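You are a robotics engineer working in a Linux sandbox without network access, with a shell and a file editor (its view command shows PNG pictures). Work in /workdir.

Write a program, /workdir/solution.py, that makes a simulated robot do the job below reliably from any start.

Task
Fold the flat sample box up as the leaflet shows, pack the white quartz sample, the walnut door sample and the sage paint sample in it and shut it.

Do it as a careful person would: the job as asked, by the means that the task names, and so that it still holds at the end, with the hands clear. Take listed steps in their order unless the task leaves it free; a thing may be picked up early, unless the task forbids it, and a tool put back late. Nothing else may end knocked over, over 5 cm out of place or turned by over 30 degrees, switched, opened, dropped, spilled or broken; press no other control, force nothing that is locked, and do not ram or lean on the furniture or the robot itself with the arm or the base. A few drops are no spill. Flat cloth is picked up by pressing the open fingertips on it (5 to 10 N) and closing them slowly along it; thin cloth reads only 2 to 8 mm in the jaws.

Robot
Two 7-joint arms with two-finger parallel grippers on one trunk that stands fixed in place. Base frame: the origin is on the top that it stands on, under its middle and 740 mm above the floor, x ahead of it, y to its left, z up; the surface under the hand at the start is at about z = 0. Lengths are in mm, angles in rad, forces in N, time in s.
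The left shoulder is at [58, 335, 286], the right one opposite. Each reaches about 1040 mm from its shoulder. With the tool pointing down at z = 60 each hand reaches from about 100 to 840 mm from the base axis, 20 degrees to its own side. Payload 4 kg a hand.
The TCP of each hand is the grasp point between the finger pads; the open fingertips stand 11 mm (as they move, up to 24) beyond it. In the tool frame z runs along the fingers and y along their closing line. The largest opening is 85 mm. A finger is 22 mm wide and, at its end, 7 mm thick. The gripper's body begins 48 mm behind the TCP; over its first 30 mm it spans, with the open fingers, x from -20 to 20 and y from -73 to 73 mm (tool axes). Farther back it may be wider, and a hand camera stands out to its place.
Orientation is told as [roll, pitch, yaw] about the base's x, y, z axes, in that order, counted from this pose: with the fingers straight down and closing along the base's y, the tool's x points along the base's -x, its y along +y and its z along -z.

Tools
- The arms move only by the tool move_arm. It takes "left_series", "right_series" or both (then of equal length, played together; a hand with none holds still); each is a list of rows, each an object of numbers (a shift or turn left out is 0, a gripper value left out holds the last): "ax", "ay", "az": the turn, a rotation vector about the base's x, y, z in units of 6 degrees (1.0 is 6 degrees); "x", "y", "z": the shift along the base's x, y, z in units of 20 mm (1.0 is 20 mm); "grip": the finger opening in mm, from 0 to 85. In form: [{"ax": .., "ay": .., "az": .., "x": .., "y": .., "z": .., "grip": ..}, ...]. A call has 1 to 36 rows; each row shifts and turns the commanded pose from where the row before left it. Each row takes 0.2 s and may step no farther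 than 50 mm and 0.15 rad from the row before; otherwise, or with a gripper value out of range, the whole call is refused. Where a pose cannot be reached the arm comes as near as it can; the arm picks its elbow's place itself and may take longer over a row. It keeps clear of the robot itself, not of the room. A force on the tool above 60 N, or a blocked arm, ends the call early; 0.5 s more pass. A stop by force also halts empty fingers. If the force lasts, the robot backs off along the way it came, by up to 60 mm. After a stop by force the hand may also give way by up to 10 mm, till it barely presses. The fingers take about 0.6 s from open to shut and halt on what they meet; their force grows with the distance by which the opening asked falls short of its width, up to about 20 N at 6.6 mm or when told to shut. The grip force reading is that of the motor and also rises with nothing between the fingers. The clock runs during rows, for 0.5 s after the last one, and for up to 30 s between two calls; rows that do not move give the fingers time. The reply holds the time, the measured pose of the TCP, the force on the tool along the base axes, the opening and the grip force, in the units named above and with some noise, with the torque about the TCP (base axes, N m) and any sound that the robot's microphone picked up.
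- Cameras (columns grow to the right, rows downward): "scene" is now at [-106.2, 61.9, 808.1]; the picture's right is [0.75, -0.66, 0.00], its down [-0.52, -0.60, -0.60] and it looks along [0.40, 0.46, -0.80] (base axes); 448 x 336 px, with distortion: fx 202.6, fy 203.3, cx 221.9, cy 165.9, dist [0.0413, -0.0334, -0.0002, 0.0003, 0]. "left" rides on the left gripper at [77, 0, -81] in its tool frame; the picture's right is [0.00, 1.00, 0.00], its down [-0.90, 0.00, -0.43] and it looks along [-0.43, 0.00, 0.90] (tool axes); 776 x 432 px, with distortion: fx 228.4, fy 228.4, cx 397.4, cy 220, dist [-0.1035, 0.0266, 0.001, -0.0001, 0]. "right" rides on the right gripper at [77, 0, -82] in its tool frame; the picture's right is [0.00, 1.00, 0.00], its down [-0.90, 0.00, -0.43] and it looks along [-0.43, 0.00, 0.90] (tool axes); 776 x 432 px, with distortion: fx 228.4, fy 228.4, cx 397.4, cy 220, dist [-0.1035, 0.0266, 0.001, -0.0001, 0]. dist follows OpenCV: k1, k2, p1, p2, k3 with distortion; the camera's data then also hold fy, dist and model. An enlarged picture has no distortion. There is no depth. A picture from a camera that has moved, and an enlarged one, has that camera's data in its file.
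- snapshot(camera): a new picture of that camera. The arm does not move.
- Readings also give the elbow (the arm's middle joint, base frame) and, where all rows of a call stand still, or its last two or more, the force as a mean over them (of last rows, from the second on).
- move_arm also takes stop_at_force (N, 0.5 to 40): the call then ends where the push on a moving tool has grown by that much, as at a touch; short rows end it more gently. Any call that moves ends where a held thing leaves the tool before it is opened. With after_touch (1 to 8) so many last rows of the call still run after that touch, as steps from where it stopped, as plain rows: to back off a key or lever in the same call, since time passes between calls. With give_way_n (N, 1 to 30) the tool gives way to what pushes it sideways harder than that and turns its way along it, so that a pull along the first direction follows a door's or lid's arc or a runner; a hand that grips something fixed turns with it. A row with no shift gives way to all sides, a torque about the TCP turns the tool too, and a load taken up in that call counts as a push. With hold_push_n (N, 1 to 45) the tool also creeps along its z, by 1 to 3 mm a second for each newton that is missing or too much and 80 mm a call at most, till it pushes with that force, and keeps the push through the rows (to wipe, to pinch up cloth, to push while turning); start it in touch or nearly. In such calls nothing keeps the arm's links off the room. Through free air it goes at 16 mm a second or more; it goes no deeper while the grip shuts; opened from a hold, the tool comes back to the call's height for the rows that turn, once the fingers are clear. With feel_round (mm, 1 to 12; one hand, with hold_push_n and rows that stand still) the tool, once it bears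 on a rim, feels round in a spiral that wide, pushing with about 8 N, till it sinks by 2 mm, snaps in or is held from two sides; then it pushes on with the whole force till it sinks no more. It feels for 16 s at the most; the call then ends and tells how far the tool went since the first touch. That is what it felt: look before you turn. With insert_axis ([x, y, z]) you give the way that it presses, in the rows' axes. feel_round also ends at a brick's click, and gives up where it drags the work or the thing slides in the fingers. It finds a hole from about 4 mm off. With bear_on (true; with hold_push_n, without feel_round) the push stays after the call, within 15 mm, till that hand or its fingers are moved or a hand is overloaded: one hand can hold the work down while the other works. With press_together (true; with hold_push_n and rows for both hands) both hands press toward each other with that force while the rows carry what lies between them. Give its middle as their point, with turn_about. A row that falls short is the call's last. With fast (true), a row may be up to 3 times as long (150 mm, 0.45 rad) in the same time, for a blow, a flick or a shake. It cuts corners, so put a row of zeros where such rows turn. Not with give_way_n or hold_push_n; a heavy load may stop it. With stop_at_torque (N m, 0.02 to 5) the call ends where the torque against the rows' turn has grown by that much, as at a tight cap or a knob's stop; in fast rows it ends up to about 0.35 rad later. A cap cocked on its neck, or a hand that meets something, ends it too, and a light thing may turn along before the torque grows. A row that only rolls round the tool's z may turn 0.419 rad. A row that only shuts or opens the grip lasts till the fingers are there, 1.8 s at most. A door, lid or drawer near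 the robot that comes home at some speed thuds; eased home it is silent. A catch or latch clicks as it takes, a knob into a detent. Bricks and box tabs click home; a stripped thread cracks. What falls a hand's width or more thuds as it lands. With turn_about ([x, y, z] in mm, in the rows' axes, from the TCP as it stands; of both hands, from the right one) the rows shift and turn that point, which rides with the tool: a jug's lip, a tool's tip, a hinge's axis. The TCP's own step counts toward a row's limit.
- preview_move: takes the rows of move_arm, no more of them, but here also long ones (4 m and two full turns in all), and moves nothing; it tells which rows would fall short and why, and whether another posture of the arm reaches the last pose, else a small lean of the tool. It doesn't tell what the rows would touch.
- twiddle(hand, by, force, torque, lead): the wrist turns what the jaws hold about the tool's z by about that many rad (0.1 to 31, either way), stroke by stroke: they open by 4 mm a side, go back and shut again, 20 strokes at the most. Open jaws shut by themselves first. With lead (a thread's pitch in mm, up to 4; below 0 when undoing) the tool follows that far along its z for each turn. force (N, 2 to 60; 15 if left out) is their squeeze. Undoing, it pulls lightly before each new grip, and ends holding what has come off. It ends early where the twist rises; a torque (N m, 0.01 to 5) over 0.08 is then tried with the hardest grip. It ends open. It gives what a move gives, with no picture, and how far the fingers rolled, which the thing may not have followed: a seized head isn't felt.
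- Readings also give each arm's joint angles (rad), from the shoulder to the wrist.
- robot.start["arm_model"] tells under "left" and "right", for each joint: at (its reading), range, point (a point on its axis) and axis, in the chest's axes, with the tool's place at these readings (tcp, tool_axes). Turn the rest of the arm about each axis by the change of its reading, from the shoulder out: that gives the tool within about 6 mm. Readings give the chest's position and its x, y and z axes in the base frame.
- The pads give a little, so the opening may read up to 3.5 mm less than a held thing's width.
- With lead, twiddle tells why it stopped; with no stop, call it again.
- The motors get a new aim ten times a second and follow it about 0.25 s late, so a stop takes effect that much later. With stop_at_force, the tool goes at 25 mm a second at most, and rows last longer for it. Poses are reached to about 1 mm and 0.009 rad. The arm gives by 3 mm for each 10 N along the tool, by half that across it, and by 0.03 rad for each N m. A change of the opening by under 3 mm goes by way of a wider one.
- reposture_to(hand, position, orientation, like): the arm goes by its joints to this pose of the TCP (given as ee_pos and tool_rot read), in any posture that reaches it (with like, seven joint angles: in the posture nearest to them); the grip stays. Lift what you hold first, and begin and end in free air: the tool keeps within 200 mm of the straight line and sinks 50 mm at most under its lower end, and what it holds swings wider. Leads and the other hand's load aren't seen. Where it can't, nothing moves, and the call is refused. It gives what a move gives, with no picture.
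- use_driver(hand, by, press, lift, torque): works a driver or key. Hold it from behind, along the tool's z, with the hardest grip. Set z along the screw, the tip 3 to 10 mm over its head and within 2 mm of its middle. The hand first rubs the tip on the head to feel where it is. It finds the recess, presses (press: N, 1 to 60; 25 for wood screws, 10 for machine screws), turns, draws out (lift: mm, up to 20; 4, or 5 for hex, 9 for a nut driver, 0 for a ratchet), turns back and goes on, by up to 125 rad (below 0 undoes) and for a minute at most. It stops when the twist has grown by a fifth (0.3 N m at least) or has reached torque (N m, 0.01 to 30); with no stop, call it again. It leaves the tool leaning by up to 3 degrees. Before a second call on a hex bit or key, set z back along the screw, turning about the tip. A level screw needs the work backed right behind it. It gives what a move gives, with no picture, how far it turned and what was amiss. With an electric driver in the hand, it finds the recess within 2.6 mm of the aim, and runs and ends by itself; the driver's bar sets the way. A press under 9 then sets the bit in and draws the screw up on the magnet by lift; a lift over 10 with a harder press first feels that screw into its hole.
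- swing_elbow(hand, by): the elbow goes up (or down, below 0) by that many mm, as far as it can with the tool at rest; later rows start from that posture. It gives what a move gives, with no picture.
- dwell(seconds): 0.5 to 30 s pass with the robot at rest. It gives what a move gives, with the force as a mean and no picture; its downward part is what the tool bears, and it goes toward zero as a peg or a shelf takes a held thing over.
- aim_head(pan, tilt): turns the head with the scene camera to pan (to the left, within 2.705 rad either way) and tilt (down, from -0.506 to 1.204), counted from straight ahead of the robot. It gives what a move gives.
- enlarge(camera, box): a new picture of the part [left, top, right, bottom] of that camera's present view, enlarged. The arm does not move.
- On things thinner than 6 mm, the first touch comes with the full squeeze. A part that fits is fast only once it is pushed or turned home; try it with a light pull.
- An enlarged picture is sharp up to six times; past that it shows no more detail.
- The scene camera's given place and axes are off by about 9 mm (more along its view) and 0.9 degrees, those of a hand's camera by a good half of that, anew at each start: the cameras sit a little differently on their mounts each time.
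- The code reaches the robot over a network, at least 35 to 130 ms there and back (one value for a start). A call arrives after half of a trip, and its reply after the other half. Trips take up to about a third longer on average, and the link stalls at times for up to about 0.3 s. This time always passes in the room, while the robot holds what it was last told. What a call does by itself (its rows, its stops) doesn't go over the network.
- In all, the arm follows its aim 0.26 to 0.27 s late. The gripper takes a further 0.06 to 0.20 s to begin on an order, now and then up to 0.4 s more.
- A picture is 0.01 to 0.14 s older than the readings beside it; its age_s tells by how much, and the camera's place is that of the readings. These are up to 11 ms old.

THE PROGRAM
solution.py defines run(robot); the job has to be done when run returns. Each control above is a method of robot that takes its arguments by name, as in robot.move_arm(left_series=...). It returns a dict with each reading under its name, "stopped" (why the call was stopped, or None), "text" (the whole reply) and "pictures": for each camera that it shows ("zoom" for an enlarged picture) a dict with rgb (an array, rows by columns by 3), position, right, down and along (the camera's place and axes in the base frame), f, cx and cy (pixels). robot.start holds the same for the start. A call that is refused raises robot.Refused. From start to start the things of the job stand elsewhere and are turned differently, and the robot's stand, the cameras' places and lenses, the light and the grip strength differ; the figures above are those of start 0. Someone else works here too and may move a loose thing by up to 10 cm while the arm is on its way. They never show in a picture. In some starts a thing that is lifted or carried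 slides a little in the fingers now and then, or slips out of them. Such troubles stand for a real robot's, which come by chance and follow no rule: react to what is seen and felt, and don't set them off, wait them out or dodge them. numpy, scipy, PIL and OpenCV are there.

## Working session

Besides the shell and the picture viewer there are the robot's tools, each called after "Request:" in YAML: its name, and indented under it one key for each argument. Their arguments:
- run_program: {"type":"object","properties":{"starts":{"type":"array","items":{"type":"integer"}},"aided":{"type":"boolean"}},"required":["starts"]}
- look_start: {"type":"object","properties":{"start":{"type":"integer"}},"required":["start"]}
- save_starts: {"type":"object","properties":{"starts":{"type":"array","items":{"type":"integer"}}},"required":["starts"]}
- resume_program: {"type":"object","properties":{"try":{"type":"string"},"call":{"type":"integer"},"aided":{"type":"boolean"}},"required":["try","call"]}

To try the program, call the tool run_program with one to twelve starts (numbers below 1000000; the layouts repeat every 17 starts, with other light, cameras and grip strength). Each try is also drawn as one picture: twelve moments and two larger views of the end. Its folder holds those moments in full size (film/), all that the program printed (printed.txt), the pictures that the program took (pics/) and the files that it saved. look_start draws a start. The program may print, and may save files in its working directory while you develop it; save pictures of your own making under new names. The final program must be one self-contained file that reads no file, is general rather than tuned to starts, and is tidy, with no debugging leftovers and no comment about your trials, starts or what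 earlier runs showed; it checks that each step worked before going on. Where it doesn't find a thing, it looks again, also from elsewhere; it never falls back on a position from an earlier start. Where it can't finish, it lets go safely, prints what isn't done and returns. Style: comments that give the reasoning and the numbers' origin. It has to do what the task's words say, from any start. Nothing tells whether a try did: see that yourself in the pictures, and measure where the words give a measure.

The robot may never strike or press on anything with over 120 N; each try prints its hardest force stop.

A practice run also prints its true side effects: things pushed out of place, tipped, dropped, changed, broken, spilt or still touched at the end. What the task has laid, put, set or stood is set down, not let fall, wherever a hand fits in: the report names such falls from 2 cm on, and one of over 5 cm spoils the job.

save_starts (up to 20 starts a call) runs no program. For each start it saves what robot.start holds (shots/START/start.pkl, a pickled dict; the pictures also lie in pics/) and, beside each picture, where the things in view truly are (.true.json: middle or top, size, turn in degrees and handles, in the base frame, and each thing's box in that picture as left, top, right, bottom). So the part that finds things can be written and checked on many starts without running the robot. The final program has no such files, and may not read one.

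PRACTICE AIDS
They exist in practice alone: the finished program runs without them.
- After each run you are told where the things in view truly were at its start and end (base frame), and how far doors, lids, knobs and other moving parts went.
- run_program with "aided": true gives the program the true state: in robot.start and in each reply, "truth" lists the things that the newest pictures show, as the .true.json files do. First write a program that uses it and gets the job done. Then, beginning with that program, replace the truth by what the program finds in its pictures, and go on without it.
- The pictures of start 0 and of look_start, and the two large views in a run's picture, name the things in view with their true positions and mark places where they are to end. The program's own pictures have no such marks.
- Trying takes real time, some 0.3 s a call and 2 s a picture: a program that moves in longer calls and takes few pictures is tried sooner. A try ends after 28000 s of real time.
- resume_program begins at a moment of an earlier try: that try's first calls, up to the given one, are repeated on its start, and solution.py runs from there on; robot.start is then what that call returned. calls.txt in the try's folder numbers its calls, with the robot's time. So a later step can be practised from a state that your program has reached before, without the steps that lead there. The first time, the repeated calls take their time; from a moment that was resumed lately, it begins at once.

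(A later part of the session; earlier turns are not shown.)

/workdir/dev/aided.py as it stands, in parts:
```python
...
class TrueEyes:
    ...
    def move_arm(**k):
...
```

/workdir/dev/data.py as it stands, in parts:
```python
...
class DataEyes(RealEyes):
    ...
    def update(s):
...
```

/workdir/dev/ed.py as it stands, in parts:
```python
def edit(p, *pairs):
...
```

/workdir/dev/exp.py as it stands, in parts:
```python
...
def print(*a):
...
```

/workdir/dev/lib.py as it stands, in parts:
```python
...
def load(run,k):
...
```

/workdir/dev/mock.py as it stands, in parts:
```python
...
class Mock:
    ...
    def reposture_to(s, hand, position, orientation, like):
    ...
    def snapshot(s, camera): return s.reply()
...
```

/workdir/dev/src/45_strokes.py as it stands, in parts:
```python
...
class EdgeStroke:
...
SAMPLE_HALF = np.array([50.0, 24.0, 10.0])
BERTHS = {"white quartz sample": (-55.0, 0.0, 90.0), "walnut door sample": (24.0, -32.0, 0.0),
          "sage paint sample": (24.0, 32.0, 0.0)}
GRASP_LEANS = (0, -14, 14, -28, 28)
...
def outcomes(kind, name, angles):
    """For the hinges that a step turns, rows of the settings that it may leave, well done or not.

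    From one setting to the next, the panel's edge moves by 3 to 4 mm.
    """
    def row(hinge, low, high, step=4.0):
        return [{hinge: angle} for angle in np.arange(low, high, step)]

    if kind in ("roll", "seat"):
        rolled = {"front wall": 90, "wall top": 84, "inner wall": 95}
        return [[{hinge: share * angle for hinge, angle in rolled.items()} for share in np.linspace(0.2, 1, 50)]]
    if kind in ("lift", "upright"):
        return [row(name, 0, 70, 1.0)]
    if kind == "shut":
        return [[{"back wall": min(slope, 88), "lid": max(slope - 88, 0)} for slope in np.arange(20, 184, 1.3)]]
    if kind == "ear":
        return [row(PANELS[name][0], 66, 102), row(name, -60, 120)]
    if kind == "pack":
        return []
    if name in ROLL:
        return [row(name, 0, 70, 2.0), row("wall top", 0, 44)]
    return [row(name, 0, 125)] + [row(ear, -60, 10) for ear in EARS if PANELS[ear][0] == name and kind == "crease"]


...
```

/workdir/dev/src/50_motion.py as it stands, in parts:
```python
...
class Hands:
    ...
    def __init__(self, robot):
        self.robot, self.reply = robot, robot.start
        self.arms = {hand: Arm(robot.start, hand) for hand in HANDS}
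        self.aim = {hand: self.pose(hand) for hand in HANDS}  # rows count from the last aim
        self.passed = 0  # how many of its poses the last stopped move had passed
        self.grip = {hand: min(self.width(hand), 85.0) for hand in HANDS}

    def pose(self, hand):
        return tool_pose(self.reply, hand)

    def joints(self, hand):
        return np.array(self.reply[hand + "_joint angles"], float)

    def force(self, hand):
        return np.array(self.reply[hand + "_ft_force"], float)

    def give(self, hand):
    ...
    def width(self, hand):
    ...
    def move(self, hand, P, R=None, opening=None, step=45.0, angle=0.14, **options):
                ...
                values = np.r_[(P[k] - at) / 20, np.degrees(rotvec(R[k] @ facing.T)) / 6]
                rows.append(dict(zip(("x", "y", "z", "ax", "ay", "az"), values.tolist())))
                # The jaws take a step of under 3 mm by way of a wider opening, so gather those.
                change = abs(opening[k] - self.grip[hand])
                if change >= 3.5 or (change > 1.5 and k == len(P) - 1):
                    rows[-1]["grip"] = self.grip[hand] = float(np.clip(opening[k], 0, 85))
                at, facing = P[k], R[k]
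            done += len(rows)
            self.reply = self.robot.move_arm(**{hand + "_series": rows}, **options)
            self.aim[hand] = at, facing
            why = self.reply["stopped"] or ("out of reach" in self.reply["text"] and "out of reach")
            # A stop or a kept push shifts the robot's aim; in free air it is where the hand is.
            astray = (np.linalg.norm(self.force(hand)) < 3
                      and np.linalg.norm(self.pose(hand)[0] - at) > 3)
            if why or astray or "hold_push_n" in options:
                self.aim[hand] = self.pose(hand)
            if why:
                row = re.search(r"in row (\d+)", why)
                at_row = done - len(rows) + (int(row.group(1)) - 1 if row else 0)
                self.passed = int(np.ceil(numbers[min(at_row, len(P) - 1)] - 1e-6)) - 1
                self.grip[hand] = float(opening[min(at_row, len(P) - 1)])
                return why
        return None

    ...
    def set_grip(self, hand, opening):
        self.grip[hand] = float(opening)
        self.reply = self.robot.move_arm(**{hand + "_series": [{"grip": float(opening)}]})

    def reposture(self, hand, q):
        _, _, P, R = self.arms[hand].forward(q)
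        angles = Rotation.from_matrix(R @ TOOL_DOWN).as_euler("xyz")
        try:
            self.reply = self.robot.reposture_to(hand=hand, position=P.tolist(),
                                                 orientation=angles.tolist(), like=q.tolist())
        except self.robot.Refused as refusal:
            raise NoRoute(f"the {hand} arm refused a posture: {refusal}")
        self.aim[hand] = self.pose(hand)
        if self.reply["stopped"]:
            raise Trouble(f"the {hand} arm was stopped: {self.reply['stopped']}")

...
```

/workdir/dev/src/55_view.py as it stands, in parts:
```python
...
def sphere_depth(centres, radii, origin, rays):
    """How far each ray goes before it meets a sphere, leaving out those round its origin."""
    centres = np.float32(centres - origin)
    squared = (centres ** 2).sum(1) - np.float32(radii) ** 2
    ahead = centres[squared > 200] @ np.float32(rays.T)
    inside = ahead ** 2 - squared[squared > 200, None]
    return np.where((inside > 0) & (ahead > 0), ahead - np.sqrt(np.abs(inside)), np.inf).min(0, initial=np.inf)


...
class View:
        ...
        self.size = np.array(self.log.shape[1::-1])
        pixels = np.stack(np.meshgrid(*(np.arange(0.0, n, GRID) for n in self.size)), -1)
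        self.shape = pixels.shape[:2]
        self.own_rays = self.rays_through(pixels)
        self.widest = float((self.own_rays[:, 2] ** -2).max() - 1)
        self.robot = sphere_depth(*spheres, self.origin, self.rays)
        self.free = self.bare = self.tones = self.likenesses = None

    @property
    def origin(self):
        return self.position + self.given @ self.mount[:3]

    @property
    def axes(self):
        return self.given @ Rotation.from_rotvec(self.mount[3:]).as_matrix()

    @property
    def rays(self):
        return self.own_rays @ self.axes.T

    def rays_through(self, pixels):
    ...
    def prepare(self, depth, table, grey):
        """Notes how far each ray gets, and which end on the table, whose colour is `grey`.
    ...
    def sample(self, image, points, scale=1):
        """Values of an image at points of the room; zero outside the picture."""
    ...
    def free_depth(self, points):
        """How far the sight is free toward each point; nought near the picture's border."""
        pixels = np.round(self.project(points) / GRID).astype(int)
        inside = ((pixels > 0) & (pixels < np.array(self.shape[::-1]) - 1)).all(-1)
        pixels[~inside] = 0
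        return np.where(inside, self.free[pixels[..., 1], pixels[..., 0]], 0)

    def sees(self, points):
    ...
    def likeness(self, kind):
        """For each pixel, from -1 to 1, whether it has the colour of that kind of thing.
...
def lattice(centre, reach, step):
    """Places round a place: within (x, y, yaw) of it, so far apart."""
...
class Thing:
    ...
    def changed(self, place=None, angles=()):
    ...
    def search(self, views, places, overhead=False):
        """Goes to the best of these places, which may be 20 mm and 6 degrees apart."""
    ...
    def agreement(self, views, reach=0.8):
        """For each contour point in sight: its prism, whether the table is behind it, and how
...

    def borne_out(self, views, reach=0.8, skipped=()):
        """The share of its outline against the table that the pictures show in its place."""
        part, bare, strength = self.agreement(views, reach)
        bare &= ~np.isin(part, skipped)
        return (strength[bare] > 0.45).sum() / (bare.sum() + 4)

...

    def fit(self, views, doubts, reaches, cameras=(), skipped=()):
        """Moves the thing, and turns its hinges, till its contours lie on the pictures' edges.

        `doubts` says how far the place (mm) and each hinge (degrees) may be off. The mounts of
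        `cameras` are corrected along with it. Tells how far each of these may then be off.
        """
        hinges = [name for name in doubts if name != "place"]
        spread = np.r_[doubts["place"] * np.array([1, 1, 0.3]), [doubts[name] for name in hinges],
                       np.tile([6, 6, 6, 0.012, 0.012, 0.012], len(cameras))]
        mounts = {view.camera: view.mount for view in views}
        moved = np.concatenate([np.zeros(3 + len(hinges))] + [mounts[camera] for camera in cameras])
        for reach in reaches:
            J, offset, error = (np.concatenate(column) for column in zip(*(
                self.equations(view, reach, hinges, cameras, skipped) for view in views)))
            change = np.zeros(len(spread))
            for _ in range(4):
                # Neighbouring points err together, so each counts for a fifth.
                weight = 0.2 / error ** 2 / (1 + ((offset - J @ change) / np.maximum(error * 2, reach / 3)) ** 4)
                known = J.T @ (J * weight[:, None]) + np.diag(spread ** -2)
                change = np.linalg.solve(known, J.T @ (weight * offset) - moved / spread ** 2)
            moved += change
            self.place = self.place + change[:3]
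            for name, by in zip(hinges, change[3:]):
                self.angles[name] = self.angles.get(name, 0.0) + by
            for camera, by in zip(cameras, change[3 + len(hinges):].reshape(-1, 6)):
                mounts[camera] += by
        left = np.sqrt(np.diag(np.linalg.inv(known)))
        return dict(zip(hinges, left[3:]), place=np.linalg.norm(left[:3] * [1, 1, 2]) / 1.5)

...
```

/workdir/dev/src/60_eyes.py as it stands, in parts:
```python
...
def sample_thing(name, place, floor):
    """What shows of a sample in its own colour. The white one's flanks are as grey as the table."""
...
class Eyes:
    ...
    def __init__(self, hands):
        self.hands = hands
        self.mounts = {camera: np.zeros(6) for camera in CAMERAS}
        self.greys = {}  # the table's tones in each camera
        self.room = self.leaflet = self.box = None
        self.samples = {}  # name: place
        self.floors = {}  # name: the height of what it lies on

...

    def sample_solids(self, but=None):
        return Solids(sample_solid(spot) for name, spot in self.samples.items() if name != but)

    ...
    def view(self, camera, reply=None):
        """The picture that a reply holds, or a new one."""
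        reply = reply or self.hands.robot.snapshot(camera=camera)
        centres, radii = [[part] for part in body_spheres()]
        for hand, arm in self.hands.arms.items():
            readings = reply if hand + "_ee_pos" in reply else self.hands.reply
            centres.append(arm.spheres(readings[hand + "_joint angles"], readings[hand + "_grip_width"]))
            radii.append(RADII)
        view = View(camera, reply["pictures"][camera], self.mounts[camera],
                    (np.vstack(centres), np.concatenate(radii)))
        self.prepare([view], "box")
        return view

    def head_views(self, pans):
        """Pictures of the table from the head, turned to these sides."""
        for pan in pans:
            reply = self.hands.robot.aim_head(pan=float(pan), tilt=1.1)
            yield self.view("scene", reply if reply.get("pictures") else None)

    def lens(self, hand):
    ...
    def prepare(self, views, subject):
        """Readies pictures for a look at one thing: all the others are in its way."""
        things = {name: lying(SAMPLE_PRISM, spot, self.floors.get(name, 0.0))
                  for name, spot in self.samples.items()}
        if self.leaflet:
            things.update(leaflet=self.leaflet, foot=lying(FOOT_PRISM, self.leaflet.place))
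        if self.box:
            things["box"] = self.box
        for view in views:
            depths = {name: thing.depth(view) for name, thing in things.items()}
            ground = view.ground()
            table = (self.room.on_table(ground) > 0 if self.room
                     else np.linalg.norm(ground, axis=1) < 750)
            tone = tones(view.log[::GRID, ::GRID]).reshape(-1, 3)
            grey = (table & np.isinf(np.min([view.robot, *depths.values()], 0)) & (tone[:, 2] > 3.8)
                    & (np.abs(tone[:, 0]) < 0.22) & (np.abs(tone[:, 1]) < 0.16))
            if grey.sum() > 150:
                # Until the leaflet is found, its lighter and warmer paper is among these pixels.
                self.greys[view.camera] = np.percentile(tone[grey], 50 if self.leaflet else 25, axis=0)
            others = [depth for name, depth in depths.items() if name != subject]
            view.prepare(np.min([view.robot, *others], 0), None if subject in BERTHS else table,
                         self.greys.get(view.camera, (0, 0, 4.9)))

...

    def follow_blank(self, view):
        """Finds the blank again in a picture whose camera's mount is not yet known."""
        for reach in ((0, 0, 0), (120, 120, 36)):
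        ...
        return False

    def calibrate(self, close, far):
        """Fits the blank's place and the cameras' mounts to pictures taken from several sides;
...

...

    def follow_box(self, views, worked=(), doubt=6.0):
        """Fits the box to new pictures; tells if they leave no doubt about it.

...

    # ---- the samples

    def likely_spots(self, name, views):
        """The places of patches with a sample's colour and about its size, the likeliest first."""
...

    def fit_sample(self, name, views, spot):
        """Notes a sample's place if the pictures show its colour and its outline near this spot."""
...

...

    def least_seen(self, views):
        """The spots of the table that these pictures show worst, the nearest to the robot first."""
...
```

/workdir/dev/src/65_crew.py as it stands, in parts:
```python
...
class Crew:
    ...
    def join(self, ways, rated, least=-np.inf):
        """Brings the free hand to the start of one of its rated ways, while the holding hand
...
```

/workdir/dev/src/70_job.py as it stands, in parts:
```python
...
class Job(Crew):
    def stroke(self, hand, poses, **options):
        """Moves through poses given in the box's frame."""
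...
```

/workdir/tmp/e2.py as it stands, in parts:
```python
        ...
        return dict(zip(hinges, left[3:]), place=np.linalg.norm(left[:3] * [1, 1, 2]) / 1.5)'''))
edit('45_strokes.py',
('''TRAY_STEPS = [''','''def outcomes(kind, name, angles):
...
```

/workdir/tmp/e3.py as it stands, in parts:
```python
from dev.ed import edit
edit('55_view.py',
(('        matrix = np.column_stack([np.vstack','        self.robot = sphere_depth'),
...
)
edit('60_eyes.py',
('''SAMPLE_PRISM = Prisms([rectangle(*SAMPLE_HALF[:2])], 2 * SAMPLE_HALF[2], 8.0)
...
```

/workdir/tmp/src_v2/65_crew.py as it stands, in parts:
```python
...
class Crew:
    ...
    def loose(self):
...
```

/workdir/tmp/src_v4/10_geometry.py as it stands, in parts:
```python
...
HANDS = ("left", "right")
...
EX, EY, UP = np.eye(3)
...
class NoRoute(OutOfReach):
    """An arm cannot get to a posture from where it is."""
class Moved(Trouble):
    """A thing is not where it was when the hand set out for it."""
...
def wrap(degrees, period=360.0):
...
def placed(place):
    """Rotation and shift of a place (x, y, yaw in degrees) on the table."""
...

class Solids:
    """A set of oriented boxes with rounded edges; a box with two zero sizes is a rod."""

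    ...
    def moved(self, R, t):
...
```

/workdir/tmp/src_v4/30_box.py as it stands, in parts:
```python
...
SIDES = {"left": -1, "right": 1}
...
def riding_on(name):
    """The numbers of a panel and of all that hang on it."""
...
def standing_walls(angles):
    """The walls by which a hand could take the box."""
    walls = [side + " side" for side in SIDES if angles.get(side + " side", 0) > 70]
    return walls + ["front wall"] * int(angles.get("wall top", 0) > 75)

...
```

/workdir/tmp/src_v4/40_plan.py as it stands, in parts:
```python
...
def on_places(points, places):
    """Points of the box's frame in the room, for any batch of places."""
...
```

```bash
cd /workdir; cat dev/src/20_arm.py; ls runs | tail -12; wc -l runs/061_start*/log.txt
```

```text
# --------------------------------------------------------------------------- the arms

TIP = 24.0  # the shut fingertips stand this far beyond the TCP
TIP_HALF = np.array([11.0, 7.0])  # half sizes of the shut pair of fingertips, tool x and y

# Spheres round the hand, measured in pictures of it: x, y when shut, y when open, z, radius
# (tool frame). The first FINGER_SPHERES are the fingers' ends, which are meant to touch things.
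HAND_SPHERES = np.array(
    [(0, s * shut, s * wide, z, r) for shut, wide, z, r in
     [(1, 47, 14, 10), (2, 50, 0, 12), (14, 52, -20, 16), (30, 58, -40, 19), (43, 57, -59, 20),
      (24, 52, -78, 22)] for s in (-1, 1)]
    + [(0, 0, 0, -66, 24), (0, 0, 0, -110, 40), (0, 0, 0, -150, 44), (84, 0, 0, -97, 24),
       (54, 0, 0, -100, 22), (-36, 0, 0, -104, 26), (54, 24, 24, -155, 28),
       (54, -24, -24, -155, 28), (0, 0, 0, -200, 42), (0, 0, 0, -255, 44), (0, 0, 0, -309, 52)],
    float)
FINGER_SPHERES = 4
# Spheres along the forearm (wrist to elbow) and the upper arm (elbow to shoulder).
FOREARM = np.array([0.2, 0.4, 0.6, 0.8, 1.0])
UPPER_ARM = np.array([0.17, 0.34, 0.51, 0.68])
HAND_RADII = HAND_SPHERES[:, 4]
LINK_RADII = np.array([44, 44, 46, 50, 62, 54, 52, 52, 54], float)
RADII = np.r_[HAND_RADII, LINK_RADII]

# How far the joints give (mm per N and square mm of lever), measured by pressing on a table, and
# how far the tool does (mm per N). The robot calls an arm blocked once its joints give by 27 mm.
JOINT_GIVE = np.array([1.13] * 4 + [1.43] * 3) * 1e-6
TOOL_GIVE = np.array([0.15, 0.15, 0.3])
MOST_GIVE = 23.0


def tip_reach(opening):
    """How far the fingertips stand beyond the TCP: they swing on links 57.5 mm long."""
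    return np.sqrt(57.5 ** 2 - (np.asarray(opening) / 2 - 5.5) ** 2) - 33.2


def hand_spheres(P, R, opening):
    """Middles of the hand's spheres for TCP poses of any batch shape."""
    share = np.broadcast_to(np.asarray(opening, float) / 85.0, P.shape[:-1])[..., None]
    x, shut, wide, z = HAND_SPHERES[:, :4].T
    shorter = (TIP - tip_reach(85.0 * share)) * (z > -10)
    local = np.stack([x + 0 * share, shut + (wide - shut) * share, z - shorter], -1)
    return P[..., None, :] + local @ np.swapaxes(R, -1, -2)


class Arm:
    """Kinematics of one arm, from the model that the robot reports; all of it takes batches."""

    def __init__(self, start, hand):
        model = start["arm_model"][hand]
        chest = np.array(start["chest position"], float)
        points = np.vstack([model["point"], model["tcp"]]) + chest
        axes, tool = np.array(model["axis"], float), np.array(model["tool_axes"], float).T
        for i in range(6, -1, -1):  # undo the joints: the arm then points straight up
            back = turn(axes[i], -np.degrees(model["at"][i]))
            points[i + 1:] = points[i] + (points[i + 1:] - points[i]) @ back.T
            axes[i + 1:] = axes[i + 1:] @ back.T
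            tool = back @ tool
        self.foot, self.offsets, self.tool = points[0], np.diff(points, axis=0), tool
        self.signs = np.sign(axes.sum(1))  # the joints turn about z and y by turns
        self.limits = np.array(model["range"], float)
        self.shoulder = np.array([points[0, 0], points[0, 1], points[1, 2]])
        self.upper, self.fore, self.hand = np.diff(points[[1, 3, 5, 7], 2])

    def forward(self, q):
        """Points on the joints' axes, these axes, and the TCP's position and rotation."""
        q = np.asarray(q, float) * self.signs
        X, Y, Z = (np.broadcast_to(e, q.shape[:-1] + (3,)) for e in np.eye(3))
        at, points, axes = self.foot + 0 * X, [], []
        for i in range(7):
            c, s = np.cos(q[..., i, None]), np.sin(q[..., i, None])
            points.append(at)
            axes.append((Y if i % 2 else Z) * self.signs[i])
            if i % 2:
                X, Z = c * X - s * Z, s * X + c * Z
            else:
                X, Y = c * X + s * Y, c * Y - s * X
            at = at + X * self.offsets[i, 0] + Y * self.offsets[i, 1] + Z * self.offsets[i, 2]
        return np.stack(points, -2), np.stack(axes, -2), at, np.stack([X, Y, Z], -1) @ self.tool

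    def step(self, q, P, R):
        """One least-motion step toward a pose, which is how the robot picks its elbow's place."""
        points, axes, at, rot = self.forward(q)
        J = np.concatenate([np.cross(axes, at[..., None, :] - points) / 1000, axes], -1)
        twist = 0.5 * np.cross(rot, np.broadcast_to(R, rot.shape), axis=-2).sum(-1)
        error = np.concatenate([(P - at) / 1000, twist], -1)
        gain = np.linalg.solve(np.swapaxes(J, -1, -2) @ J + 2e-5 * np.eye(6), error[..., None])
        return q + np.clip((J @ gain)[..., 0], -0.4, 0.4), np.abs(error).max(-1)

    def follow(self, q, P, R):
        """Joint angles along a finely cut tool path (batch, k, ...), and where it kept to it."""
        path, kept = [], []
        for k in range(P.shape[-2]):
            for _ in range(3):
                q, error = self.step(q, P[..., k, :], R[..., k, :, :])
            path.append(q)
            kept.append(error < 0.004)
        return np.stack(path, -2), np.stack(kept, -1)

    def elbow(self, P, R, swivel):
        """Wrist, elbow, and the room (mm) left to the limits of the elbow and wrist joints."""
        wrist = P - self.hand * R[..., 2]
        span = np.linalg.norm(wrist - self.shoulder, axis=-1, keepdims=True)
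        line = (wrist - self.shoulder) / span
        along = np.minimum((self.upper ** 2 - self.fore ** 2 + span ** 2) / (2 * span), self.upper)
        high = unit(UP - line * line[..., 2:])
        aside = np.cos(swivel) * high + np.sin(swivel) * np.cross(line, high)
        elbow = self.shoulder + along * line + np.sqrt(np.maximum(
            self.upper ** 2 - along ** 2, 0)) * aside
        bend = np.arccos(np.clip((unit(wrist - elbow) * R[..., 2]).sum(-1), -1, 1))
        span = span[..., 0]
        # The folded elbow holds the wrist 243 mm from the shoulder, the straight one 735 mm.
        room = np.minimum(np.minimum(span - 243, 722 - span), (self.limits[5, 1] - bend) * 150)
        return wrist, elbow, room

    def postures(self, P, R, swivel):
        """The two sets of joint angles (wrist flipped or not) for one pose and elbow place."""
        wrist, elbow, _ = self.elbow(P, R, swivel)
        upper, fore = unit(elbow - self.shoulder), unit(wrist - elbow)
        a1, a2 = np.arctan2(upper[1], upper[0]), np.arccos(upper[2])
        if upper[:2] @ (wrist - self.shoulder)[:2] < 0:  # the upper arm leans back
            a1, a2 = a1 + np.pi, -a2
        F = Rotation.from_euler("ZY", [a1, a2]).as_matrix()
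        f = F.T @ fore
        a3, a4 = np.arctan2(f[1], f[0]), np.arccos(np.clip(f[2], -1, 1))
        M = (F @ Rotation.from_euler("ZY", [a3, a4]).as_matrix()).T @ R @ self.tool.T
        a5, a6 = np.arctan2(M[1, 2], M[0, 2]), np.arccos(np.clip(M[2, 2], -1, 1))
        a7 = np.arctan2(M[2, 1], -M[2, 0])
        q = np.array([[a1, a2, a3, a4, a5, a6, a7], [a1, a2, a3, a4, a5 + np.pi, -a6, a7 + np.pi]])
        q = wrap(q * self.signs, 2 * np.pi)
        for _ in range(5):  # takes up the links' small sideways offsets
            q, _ = self.step(q, P, R)
        return q

    def link_spheres(self, wrist, elbow):
        wrist, elbow = wrist[..., None, :], elbow[..., None, :]
        return np.concatenate([wrist + FOREARM[:, None] * (elbow - wrist),
                               elbow + UPPER_ARM[:, None] * (self.shoulder - elbow)], -2)

    def spheres(self, q, opening):
        points, _, P, R = self.forward(q)
        links = self.link_spheres(points[..., 5, :], points[..., 3, :])
        return np.concatenate([hand_spheres(P, R, opening), links], -2)

    def give(self, q):
        """The matrices that turn a force on the TCP into its shift: of the joints, and in all."""
        points, axes, at, rot = self.forward(q)
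        J = np.cross(axes, at - points)
        joints = J.T @ (JOINT_GIVE[:, None] * J)
        return joints, joints + rot @ np.diag(TOOL_GIVE) @ rot.T

    def bearable(self, P):
        """Roughly the most that the arm can press down with there: the shoulder and elbow give."""
        levers = ((P - self.shoulder)[..., :2] ** 2).sum(-1) + 350 ** 2
        return MOST_GIVE / (JOINT_GIVE[0] * levers)

    def joint_room(self, q):
        """Room to the nearest joint limit, as mm at 150 mm from the joint."""
        return 150 * np.minimum(q - self.limits[:, 0], self.limits[:, 1] - q).min(-1)
058_start9
060_start1
060_start11
060_start2
060_start6
061_start0
061_start11
061_start2
061_start4
061_start7
061_start9
062_start4
    8 runs/061_start0/log.txt
   67 runs/061_start11/log.txt
  163 runs/061_start2/log.txt
  138 runs/061_start4/log.txt
  141 runs/061_start7/log.txt
  221 runs/061_start9/log.txt
  738 total
```

```bash
cd /workdir; cut -c1-190 runs/061_start9/log.txt | grep -v "lift [lr] \|bear " | head -150
```

```text
   first [ 370.   20. -142.] [320. 355.  18.] [1004.  308.  260.  444.]
   close [319. 363.  19.]
   close [316. 358.  17.]
   close [324. 362.  18.]
REFUSED left [181. 537. 434.] [-105.  -35.    0.  175.    0.  150. -260.] from [  69.  -70.   56.  176. -253. -186.  -52.] [ 80. -20.   1. 100.   1. 184. 106.]
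   close [308. 364.  17.]
   close [315. 366.  18.]
   close [311. 356.  18.]
   leaflet True [ 365.   29. -142.]
   white quartz sample [631. 613. -47.] 7
   walnut door sample [425. 659.  13.] 7
   sage paint sample [595. 350.  43.] 7
SURVEY t=154 cpu=68 leaf [ 0.6 -1.4 -0.2] box [-0.  -1.  -0.3] [-0.7 -3.3 -2. ] [ 1.6 -4.4 -3. ] [-4.7 -4.1 -2. ] [996. 300. 260. 436.]
{'scene': array([-4.4,  4.9, -0.9,  0.1, -0.4, -0.7]), 'left': array([ 3.7, -4.1,  9.6, -0.2, -0.2, -0. ]), 'right': array([-2. , -2.7, -2.3,  0.2,  0.1, -0.1])}
== 0 crease right side
   score 51.0
  179 grasped l tip=273,-96,5 e=1,0,0 F=-1,-1,0 w=48 oF=0,1,0  box=[312. 362.  18.]t0
  185 down l tip=359,-235,5 e=0,0,0 F=0,0,1 w=48 oF=0,0,0  
   way left (0, 12, 1)
  228 edge l tip=0,153,1 e=0,0,0 F=1,1,0 w=0 oF=0,-7,31  
  247 deepest l tip=0,70,22 e=0,3,10 F=-2,10,28 w=0 oF=0,-6,32  rbe=-27 rfe=-27 rs=148
  253 creased l tip=0,70,13 e=0,0,0 F=2,-2,24 w=0 oF=-1,-7,32  rbe=-78 rfe=-78 rs=161
  255 done l tip=-4,101,101 e=0,0,0 F=0,0,-1 w=0 oF=0,-6,32  rbe=-42 rfe=-42 rs=92
== 1 crease left side
   score 47.0
   way right (50, 0, -1)
  283 edge r tip=-49,-153,0 e=0,0,0 F=0,0,0 w=0 oF=0,8,40  box=[310. 359.  17.]t0
  301 deepest r tip=-48,-69,24 e=2,-2,13 F=-3,-10,18 w=0 oF=0,10,40  lbe=-20 lfe=-20 ls=145 box=[309. 360.  16.]t0
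  306 creased r tip=-48,-71,12 e=0,0,0 F=1,3,24 w=0 oF=0,9,39  lbe=-77 lfe=-77 ls=160
  308 done r tip=-53,-111,86 e=0,0,0 F=0,0,-1 w=0 oF=-1,7,40  lbe=-40 lfe=-40 ls=92
== 2 ear right back ear
   score None
   slide [309. 360.  16.] [429. 380.  16.] 10 1
  335 gripped r tip=-45,-91,24 e=0,0,0 F=0,0,1 w=3 oF=0,0,0  ls=90 box=[308. 360.  16.]t0
  338 slid r tip=76,-103,24 e=0,0,-1 F=1,0,0 w=3 oF=0,0,0  box=[428. 381.  16.]t0
   way left (60, 14, 180)
  382 deepest l tip=-65,57,29 e=1,0,1 F=0,0,0 w=0 oF=1,-1,28  rbe=146 rs=83 box=[430. 380.  15.]t0
  384 done l tip=-111,52,79 e=1,-1,1 F=0,-1,-1 w=0 oF=1,-2,28  rbe=85
== 3 ear right front ear
   score 72.0
   way left (150, 0, 0)
  411 deepest l tip=64,66,25 e=0,0,0 F=-1,0,0 w=0 oF=1,-3,28  rfe=156 rs=85
  414 done l tip=107,58,78 e=-1,1,0 F=1,0,-1 w=0 oF=0,-1,28  rfe=91 rs=84
== 4 stand right side
   score 68.0
   way left (0, 0, 1)
  423 pushed l tip=0,103,30 e=0,5,0 F=0,10,1 w=0 oF=0,-1,28  rs=92
  425 done l tip=0,116,78 e=0,-1,0 F=1,0,0 w=0 oF=0,-2,28  
== 5 ear left front ear
   score 57.0
   way left (0, 14, 180)
  446 deepest l tip=62,-64,27 e=-1,1,0 F=0,0,0 w=0 oF=1,-2,28  lfe=154 ls=83
  448 done l tip=105,-53,78 e=0,1,0 F=0,0,0 w=0 oF=1,-2,28  lfe=90
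== 6 ear left back ear
   score 61.0
   way right (180, 14, 180)
  493 deepest r tip=-62,-69,28 e=1,0,0 F=0,0,1 w=0 oF=2,0,39  lbe=156 ls=80
  495 done r tip=-106,-57,78 e=-1,0,0 F=0,0,-1 w=0 oF=1,0,39  lbe=91
== 7 stand left side
   score 61.0
   way right (55, 24, 1)
  523 pushed r tip=-54,-103,34 e=1,-5,1 F=-2,-8,2 w=0 oF=1,-1,39  ls=92
  524 done r tip=-55,-117,82 e=0,0,1 F=0,0,0 w=0 oF=2,0,40  
== 8 crease front wall
   score 61.0
   way left (0, 12, 1)
  563 edge l tip=215,0,1 e=0,0,0 F=0,1,0 w=0 oF=-5,0,23  iw=0 wt=0
TROUBLE its edge slips off the fingertips
  575 trouble l tip=229,0,52 e=-1,0,-1 F=0,-1,0 w=0 oF=-6,-1,22  
  575 trouble r tip=0,0,8 e=0,0,0 F=-6,-1,22 w=0 oF=0,-1,0  
== 8 crease front wall
   score 61.0
   way left (0, 12, 1)
  595 edge l tip=215,-1,1 e=0,0,0 F=0,0,-1 w=0 oF=-5,0,22  iw=0 wt=0
  621 deepest l tip=119,-1,92 e=0,-1,-1 F=2,1,0 w=0 oF=-4,0,22  fw=67 iw=7 lfe=89 wt=30 box=[425. 373.  15.]t0
  623 done l tip=220,0,89 e=-1,0,0 F=0,0,0 w=0 oF=-6,0,23  fw=30 iw=1 wt=16
== 9 roll front wall
   score None
   slide [425. 373.  15.] [305. 393. -98.] 30 1
  650 grasped l tip=75,285,5 e=0,0,0 F=0,1,0 w=48 oF=0,0,0  box=[424. 369.  15.]t0
  656 down l tip=203,365,5 e=0,0,0 F=-1,0,0 w=48 oF=1,1,0  
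  672 gripped l tip=-1,91,24 e=0,1,-1 F=0,-1,0 w=3 oF=0,0,-1  rs=90 box=[425. 369.  15.]t0
  678 slid l tip=-26,20,24 e=-1,1,-1 F=0,-1,-1 w=3 oF=0,0,0  fw=29 box=[303. 393. -98.]t0
   way right (0, 0, -1)
  714 rolled r tip=88,0,13 e=-4,0,6 F=-3,1,5 w=21 oF=-1,1,39  fw=89 iw=80 lfe=90 ls=91 rfe=90 wt=85
  717 squeezed r tip=89,0,13 e=-3,0,6 F=-2,0,6 w=19 oF=1,1,40  iw=85 wt=82
  721 done r tip=93,-1,83 e=0,-1,0 F=1,-1,0 w=30 oF=0,1,40  fw=90 iw=103 wt=76
== 10 seat front wall
   score 82.0
   way right (0, 0, -1)
      HEARD 742 heard: click, click
  746 seated r tip=90,0,53 e=0,0,0 F=0,1,30 w=0 oF=-1,0,0  iw=90 wt=89 box=[302. 393. -98.]t0
  748 done r tip=92,0,63 e=0,0,0 F=-1,0,0 w=0 oF=0,0,0  fw=89 box=[300. 385. -98.]t0
== 11 crease lid flap
   score None
   slide [300. 385. -98.] [580. 385.   7.] 33 1
  776 gripped l tip=93,46,25 e=0,0,0 F=0,0,0 w=10 oF=0,0,-1  fw=90 iw=91 lid=0
  784 slid l tip=-107,356,24 e=0,1,-1 F=0,1,1 w=10 oF=0,0,0  box=[580. 385.   7.]t0
   way right (-35, -24, 1)
  814 edge r tip=-385,-35,2 e=0,0,0 F=-2,1,0 w=0 oF=8,0,41  
  829 deepest r tip=-321,-35,26 e=0,-1,2 F=-2,0,2 w=0 oF=8,-1,40  flap=134
  834 creased r tip=-321,-35,25 e=0,0,2 F=-2,-1,1 w=0 oF=9,-2,41  flap=135
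  836 done r tip=-350,-36,111 e=1,-1,0 F=1,1,0 w=0 oF=7,-1,40  flap=78
== 12 crease left lid wing
   score 57.0
   way right (0, 24, 1)
  873 edge r tip=-264,-140,2 e=0,0,0 F=0,-1,0 w=0 oF=2,9,39  
  889 deepest r tip=-264,-70,17 e=1,2,5 F=1,-1,4 w=0 oF=2,9,38  llw=154
  894 creased r tip=-264,-72,6 e=0,0,0 F=0,1,24 w=0 oF=1,8,38  llw=172
  896 done r tip=-269,-112,88 e=0,0,0 F=-1,1,0 w=0 oF=1,9,39  llw=100
== 13 crease right lid wing
   score 53.0
   way left (-22, 12, 1)
  928 edge l tip=-287,141,1 e=0,0,0 F=0,0,1 w=0 oF=0,-7,31  
  944 deepest l tip=-287,72,11 e=0,0,1 F=0,1,6 w=0 oF=-1,-7,31  rlw=163 box=[576. 383.   7.]t0
  949 creased l tip=-287,71,6 e=0,0,0 F=3,-1,24 w=0 oF=-1,-6,30  rlw=172 box=[575. 383.   7.]t0
  951 done l tip=-290,103,100 e=0,0,0 F=1,0,0 w=0 oF=0,-7,30  rlw=100
== 14 lift back wall
   score 57.0
   way left ('right', 0, -1)
  984 pinched l tip=-238,84,15 e=0,0,0 F=-2,0,0 w=3 oF=-1,-1,18  rlw=103
  993 raised l tip=-177,84,118 e=0,0,-1 F=2,0,-8 w=3 oF=0,-1,19  bw=53 lid=-6 rbe=87
  994 done l tip=-163,75,161 e=0,-1,0 F=0,0,0 w=36 oF=-1,-1,18  bw=13 lid=-3 rbe=85 rlw=100
== 15 upright back wall
   score 40.0
   way right (-45, -34, -1)
 1040 held r tip=-86,-45,217 e=0,0,1 F=0,0,0 w=0 oF=1,0,39  bw=89 lid=9 rbe=90 box=[570. 378.   7.]t0
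 1045 done r tip=-319,-39,209 e=0,0,1 F=0,1,0 w=0 oF=2,0,39  bw=36 lid=-0 rbe=86
== 16 pack white quartz sample
   score 80.0
 1062 grasped l tip=88,230,5 e=0,0,0 F=1,-2,2 w=48 oF=0,0,0  bw=35 lid=-1 box=[568. 378.   6.]t0
 1070 down l tip=-53,0,8 e=0,0,0 F=0,0,-2 w=48 oF=0,1,0  lbe=90 box=[568. 378.   7.]t0
== 17 pack walnut door sample
   score 74.0
 1082 grasped l tip=6,398,8 e=0,0,1 F=0,-1,1 w=48 oF=-1,0,0  
 1092 down l tip=24,-31,11 e=0,0,0 F=-1,0,0 w=48 oF=0,0,0  
== 18 pack sage paint sample
   score 80.0
 1107 grasped l tip=140,-149,5 e=1,-1,0 F=1,0,0 w=48 oF=0,0,0  
 1115 down l tip=25,32,8 e=0,0,0 F=0,-1,0 w=48 oF=-1,0,1  
== 19 shut lid
   score 79.0
   way left (0, 0, -1)
 1126 lid 2 l tip=-224,0,146 e=0,0,0 F=-1,0,1 w=85 oF=0,0,-1  bw=44 lid=-0
 1128 lid 5 l tip=-156,0,194 e=0,0,-1 F=0,-1,0 w=85 oF=0,1,0  bw=62 lid=3 rbe=88
 1130 lid 8 l tip=-76,-1,216 e=-1,0,0 F=-1,1,0 w=85 oF=0,0,0  bw=81 lid=6 rbe=89
 1132 lid 11 l tip=-14,0,203 e=0,0,0 F=-1,0,0 w=85 oF=0,0,0  bw=90 lid=14 rbe=90
 1134 lid 14 l tip=27,0,163 e=0,0,0 F=-1,1,0 w=85 oF=0,-1,0  lid=35
 1136 lid 17 l tip=50,0,113 e=0,0,0 F=0,0,0 w=85 oF=0,-1,0  lid=56
 1138 lid 20 l tip=60,1,82 e=0,1,-1 F=0,1,0 w=85 oF=-1,0,-1  lid=70
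```

```bash
cd /workdir; ls runs/061_start2; grep -il "someone\|slip\|slid " runs/*/*.txt runs/*/*.json 2>/dev/null | grep -v log.txt | head; head -c 600 runs/061_start2/calls.txt; grep -h "TROUBLE" runs/05[5-9]*/log.txt runs/06*/log.txt | sort | uniq -c | sort -rn | cut -c1-200 | head -30
```

```text
calls.txt
data.pkl
film
film.png
log.txt
pics
printed.txt
solution.py
1 2.5 s aim_head
2 2.5 s snapshot
3 4.8 s aim_head
4 4.9 s snapshot
5 6.6 s aim_head
6 6.7 s snapshot
7 37.5 s move_arm
8 38.9 s move_arm
9 42.3 s move_arm
10 43.3 s reposture_to
11 46.6 s move_arm
12 47.8 s reposture_to
13 47.9 s snapshot
14 51.5 s move_arm
15 53.1 s reposture_to
16 57.7 s move_arm
17 57.8 s snapshot
18 62.9 s move_arm
19 64.9 s reposture_to
20 72.8 s move_arm
21 75.8 s move_arm
22 77.2 s reposture_to
23 77.3 s snapshot
24 81.9 s move_arm
25 83.8 s reposture_to
26 92.0 s move_arm
27 93.0 s move_arm
28 94.3 s reposture_to
29 94.4 s snapshot
30 97.0 s move_arm
31 98.8 s repostu     13 TROUBLE its edge slips off the fingertips
      2 TROUBLE there is no place to put the white quartz sample aside
      2 TROUBLE no hand can take it to the box
      1 TROUBLE the lid is stuck
      1 TROUBLE the jaws did not shut on the white quartz sample
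      1 TROUBLE the arms cannot get at it
```

```bash
cd /workdir/dev; cat > t_jump.py <<'E'
from lib import *
for run,ks in (('060',(1,2,6,11)),('061',(0,2,4,7,9,11))):
    for k in ks:
        D=[d for d in load(run,k) if d['tag']!='state']; last={}
        for d in D:
            for n,t in d['truth'].items():
                if 'centre' in t and 'now' not in t:
                    p=np.r_[t['centre'][:2],t['yaw']]
                    if n in last and np.linalg.norm((p-last[n])[:2])>12 and d['tag'] not in ('slide',): print(run,k,d['tag'],d.get('step'),int(d['reply'].get('time_s',0)),n,last[n],p)
                    last[n]=p
E
python3 t_jump.py
```

```text
061 2 carry 0 0 sage paint sample [548. 257. 127.] [700. 549. 127.]
061 2 run 1 0 white quartz sample [613. 469. 138.] [661. 446. 140.]
061 2 carry 1 0 walnut door sample [ 466.  532. -146.] [ 501.  750. -146.]
061 2 carry 9 0 white quartz sample [661. 446. 140.] [724. 251. 140.]
061 4 carry 2 0 white quartz sample [366. 665.  52.] [525. 775.  52.]
061 7 carry 0 0 white quartz sample [459. 538.  54.] [725. 424.  54.]
061 7 carry 2 0 walnut door sample [ 350.  639. -130.] [ 626.  526. -130.]
061 9 carry 0 0 sage paint sample [ 600.  354. -135.] [ 724.  248. -135.]
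061 9 carry 9 0 walnut door sample [423. 663.  16.] [526. 774.  16.]
061 9 carry 16 0 white quartz sample [632. 616. -45.] [516. 372. -83.]
061 9 carry 17 0 walnut door sample [526. 774.  16.] [595. 350.   7.]
061 9 carry 18 0 sage paint sample [ 724.  248. -135.] [ 590.  412. -173.]
061 11 carry 1 0 walnut door sample [481. 609. 148.] [526. 775. 148.]
061 11 carry 1 0 sage paint sample [537. 470. 136.] [725. 250. 136.]
```

```bash
cd /workdir; cp -r dev/src tmp/src_v5; cat > tmp/e1.py <<'E'
from dev.ed import edit
edit('10_geometry.py', ('''class Solids:
''', '''def outside(frame, place):
    """A place that is given relative to the place `frame`, in the room."""
    return placed(frame)[0] @ place + frame


def inside(frame, place):
    return placed(frame)[0].T @ (place - frame)


def misplacement(a, b):
    """How far two places are apart, in mm; a degree counts as 2 mm."""
    return np.hypot(np.linalg.norm((a - b)[:2]), 2 * wrap((a - b)[2]))


class Solids:
'''))
edit('30_box.py', ('''    walls = [side + " side" for side in SIDES if angles.get(side + " side", 0) > 70]
''', '''    walls = [side + " side" for side in SIDES if 70 < angles.get(side + " side", 0) < 120]
'''))
edit('55_view.py',
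(('''    def borne_out(self, views, reach=0.8, skipped=()):''', '''    def fit(self, views, doubts'''), '''    def tally(self, views, reach):
        """At how many points the pictures show its outline against the table, and at how many not."""
        _, bare, strength = self.agreement(views, reach)
        return (strength[bare] > 0.45).sum(), (strength[bare] <= 0.45).sum()

    def borne_out(self, views, reach=0.8):
        hits, misses = self.tally(views, reach)
        return hits / (hits + misses + 4)

    def turn_to_fit(self, views, options):
        """Takes that one of a row of hinge settings which the pictures bear out best; tells by how
        many contour points it beats those that are not its near neighbours in the row.

        Where the pictures hardly tell them apart, it keeps near its present setting.
        """
        scores, changes = [], []
        for angles in options:
            _, bare, strength = self.changed(angles=angles).agreement(views, 1.8)
            scores.append(np.where(bare, 1.5 * (strength - 0.5), strength - 0.35).sum())
            changes.append(max(abs(angle - self.angles.get(name, 0)) for name, angle in angles.items()))
        best = int(np.argmax(scores - np.minimum(np.square(changes) / 36, 6)))
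        self.angles.update(options[best])
        return scores[best] - np.max(scores, where=np.abs(np.arange(len(scores)) - best) > 3, initial=-99)

'''),
("inside = ((pixels > 0)", "within = ((pixels > 0)"), ("pixels[~inside] = 0", "pixels[~within] = 0"), ("return np.where(inside, self.free", "return np.where(within, self.free"),
('''    inside = ahead ** 2 - squared[squared > 200, None]
    return np.where((inside > 0) & (ahead > 0), ahead - np.sqrt(np.abs(inside)), np.inf)''', '''    chord = ahead ** 2 - squared[squared > 200, None]
    return np.where((chord > 0) & (ahead > 0), ahead - np.sqrt(np.abs(chord)), np.inf)'''))
edit('50_motion.py',
('''        self.grip = {hand: min(self.width(hand), 85.0) for hand in HANDS}
''', '''        self.grip = {hand: min(self.width(hand), 85.0) for hand in HANDS}
        self.clicks = 0  # how many have been heard

    def call(self, control, **arguments):
        try:
            reply = getattr(self.robot, control)(**arguments)
        except self.robot.Refused as refusal:
            raise NoRoute(f"the robot refused: {refusal}")
        self.clicks += "".join(re.findall(r"heard:.*", reply["text"])).count("click")
        return reply
'''),
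('self.reply = self.robot.move_arm(**{hand + "_series": rows}, **options)', 'self.reply = self.call("move_arm", **{hand + "_series": rows}, **options)'),
('self.reply = self.robot.move_arm(**{hand + "_series": [{"grip": float(opening)}]})', 'self.reply = self.call("move_arm", **{hand + "_series": [{"grip": float(opening)}]})'),
(('''        try:
            self.reply = self.robot.reposture_to(''', '''        self.aim[hand] = self.pose(hand)
        if self.reply["stopped"]'''), '''        self.reply = self.call("reposture_to", hand=hand, position=P.tolist(),
                               orientation=angles.tolist(), like=q.tolist())
'''))
edit('60_eyes.py',
(('''        self.samples = {}  # name: place''', '''    @property
    def place'''), '''        self.loose = {}  # the place of each sample that is not packed
        self.packed = {}  # the places of the others, in the box's frame
        self.heights = {}  # of each sample's underside, if it is not on the table

'''),
('''    def sample_solids(self, but=None):''', '''    @property
    def samples(self):
        return {**self.loose, **{name: outside(self.place, spot) for name, spot in self.packed.items()}}

    def sample_solids(self, but=None):'''),
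('self.hands.robot.snapshot(camera=camera)', 'self.hands.call("snapshot", camera=camera)'),
('self.hands.robot.aim_head(pan=float(pan), tilt=1.1)', 'self.hands.call("aim_head", pan=float(pan), tilt=1.1)'),
('''            yield self.view("scene", reply if reply.get("pictures") else None)
''', '''            yield self.view("scene")
'''),
('''            reply = self.hands.call("aim_head"''', '''            self.hands.call("aim_head"'''),
('self.floors.get(name, 0.0))\n                  for', 'self.heights.get(name, 0.0))\n                  for'),
(('''    def follow_blank(self, view):''', '''    def calibrate('''), '''    def seek_box(self, views):
        """Looks for the box near where it was, and then as far off as it may have been moved."""
        self.prepare(views, "box")
        for reach in ((0, 0, 0), (120, 120, 36)):
            box = self.box.changed()
            box.search(views, lattice(box.place, reach, (20, 20, 6)))
            box.fit(views, {"place": 10}, (6, 4))
            if box.borne_out(views, 4) > 0.6:
                self.box = box
                return True
        return False

'''),
(('''    def follow_box(self''', '''    # ---- the samples'''), '''    def follow_box(self, views, worked=()):
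        """Fits the box to new pictures; tells if they leave no doubt about it.

        `worked` holds a row of possible settings for each hinge that a stroke has turned. The
        other hinges only creep, and the box shifts by a few mm under a stroke.
        """
        self.prepare(views, "box")
        names = [name for options in worked for name in options[0]]
        skipped = [number for name in names for number in riding_on(name)]
        doubts = {"place": 6, **{name: 1.5 for name, angle in self.angles.items() if abs(angle) > 3}}
        box = self.box.changed()
        box.fit(views, doubts, (9, 6, 3), skipped=skipped)
        margins = [box.turn_to_fit(views, options) for options in worked]
        doubts = box.fit(views, {**doubts, **dict.fromkeys(names, 4)}, (3, 2, 1.5))
        hits, misses = box.tally(views, 1.5)
        self.debug = margins, doubts, (hits, misses), box
        if misses > 0.7 * hits + 8:
            raise Moved("the box is not where it was")
        if hits < 1.5 * misses + 6:
            return False
        self.box = box
        return min(margins, default=9) > 4 and doubts["place"] < 1.2 and all(doubts[name] < 3 for name in names)

'''),
(('''    def fit_sample(self''', '''    def least_seen'''), '''    def colour_share(self, name, view, spot):
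        """How much of a sample's top has its colour, were it on this spot; None if it is not in
        good sight. A low camera sees too little of the top, and a far one sees it too coarsely."""
        face = lattice(np.zeros(3), (40, 16, 0), (10, 8, 1)) + (self.heights.get(name, 0.0) + 21) * UP
        face = on_places(face, spot)
        ray, shown = face.mean(0) - view.origin, view.sees(face)
        if np.linalg.norm(ray) > min(-1.9 * ray[2], 650) or shown.mean() < 0.5:
            return None
        return np.mean(view.sample(view.likeness(name.split()[0]), face[shown]) > 0)

    def fit_sample(self, name, view, spot):
        """Notes a sample's place if the picture shows its colour and its outline near this spot."""
        thing = sample_thing(name, spot, self.heights.get(name, 0.0))
        if (self.colour_share(name, view, spot) is None
                or thing.fit([view], {"place": 10}, (12, 8, 5, 3, 2))["place"] > 2.5
                or thing.borne_out([view], 1.5) < 0.72
                or (self.colour_share(name, view, thing.place) or 0) < 0.6):
            return False
        yaw = self.loose.get(name, spot)[2]
        self.loose[name] = np.r_[thing.place[:2], yaw + wrap(thing.place[2] - yaw, 180)]
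        return True

    def follow_sample(self, name, views):
        """Looks for a sample where it was, and then anywhere in these pictures; True if found."""
        def fits(spot):
            nearest = sorted(views, key=lambda view: np.linalg.norm(view.origin - spot * [1, 1, 0]))
            return any(self.fit_sample(name, view, spot) for view in nearest)

        self.prepare(views, name)
        return name in self.loose and fits(self.loose[name]) or any(map(fits, self.likely_spots(name, views)))

    def is_gone(self, name, view):
        """Whether a picture clearly shows that a sample is not on its spot."""
        self.prepare([view], name)
        share = self.colour_share(name, view, self.loose[name])
        return share is not None and share < 0.4

'''))
edit('45_strokes.py', ('return [row(name, 0, 125)] +', 'return [row(name, 0, 165 if name.endswith("side") else 125)] +'),
('''BERTHS = {"white quartz sample": (-55.0, 0.0, 90.0), "walnut door sample": (24.0, -32.0, 0.0),
          "sage paint sample": (24.0, 32.0, 0.0)}''', '''BERTHS = {"white quartz sample": np.array([-56.0, 0.0, 90.0]),
          "walnut door sample": np.array([25.0, -32.0, 0.0]),
          "sage paint sample": np.array([25.0, 32.0, 0.0])}'''))
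E
PYTHONPATH=. python3 tmp/e1.py; cd dev; cat t_sam4.py; python3 - <<'E'
from lib import *
D=load('061',9); d=[d for d in D if d['tag']=='carry'][0]; print([k for k in d['reply']]); print(d['reply']['text'][:600])
E
```

```text
from lib import *
def go(run,k):
    D=load(run,k); S=[d for d in D if d['tag']=='survey']
    if any(d['tag']=='state' for d in D): e,S,T=surveyed(run,k,D)
    else:
        e=eyes_for(S); T=S[-1]['truth']; e.box=Thing(BOX_PRISMS,"card",panel_frames,tplace(T),{}); e.room=truth_room(T)[0]
        e.leaflet=Thing(SHEET_PRISM,"paper",lambda _: {0: SHEET_FRAME},tplace(T,'sample box leaflet'),{})
    V=[view_of(e,d) for d in S[6:12]]; t0=time.process_time(); out=[]
    for n in BERTHS:
        ok=e.follow_sample(n,V); out.append(f"{err(e.samples[n],tplace(T,n),180)} {e.debug[0]:.2f} {e.debug[1]:.2f}" if ok else 'NONE')
    print(run,k,*out,'cpu %.1f'%(time.process_time()-t0))
    for d in D:
        if d['tag']!='carry': continue
        T=d['truth']; e.box=e.box.changed(tplace(T)); e.box.angles=tangles(T); P=np.array(d['hands'][d['camera']+'_ee_pos'])
        n=min(BERTHS,key=lambda n:np.linalg.norm((tplace(T,n)-P)[:2])); e.samples={m:tplace(T,m) for m in BERTHS}; e.floors={m:T[m]['centre'][2]-10 for m in BERTHS}
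        e.samples[n]=e.samples[n]+[5,-4,3]; v=view_of(e,d); ok=e.follow_sample(n,[v]); a=err(e.samples[n],tplace(T,n),180); e.debug=(0,0) if not hasattr(e,'debug') else e.debug
        print('   ',n[:5],int(e.floors[n]),ok,a,'%.2f %.2f'%e.debug[:2],end=';')
    print()
for a in sys.argv[1:]: go(a.split(':')[0],int(a.split(':')[1]))
['stopped', 'text', 'taken', 'truth', 'pictures']
taken
```

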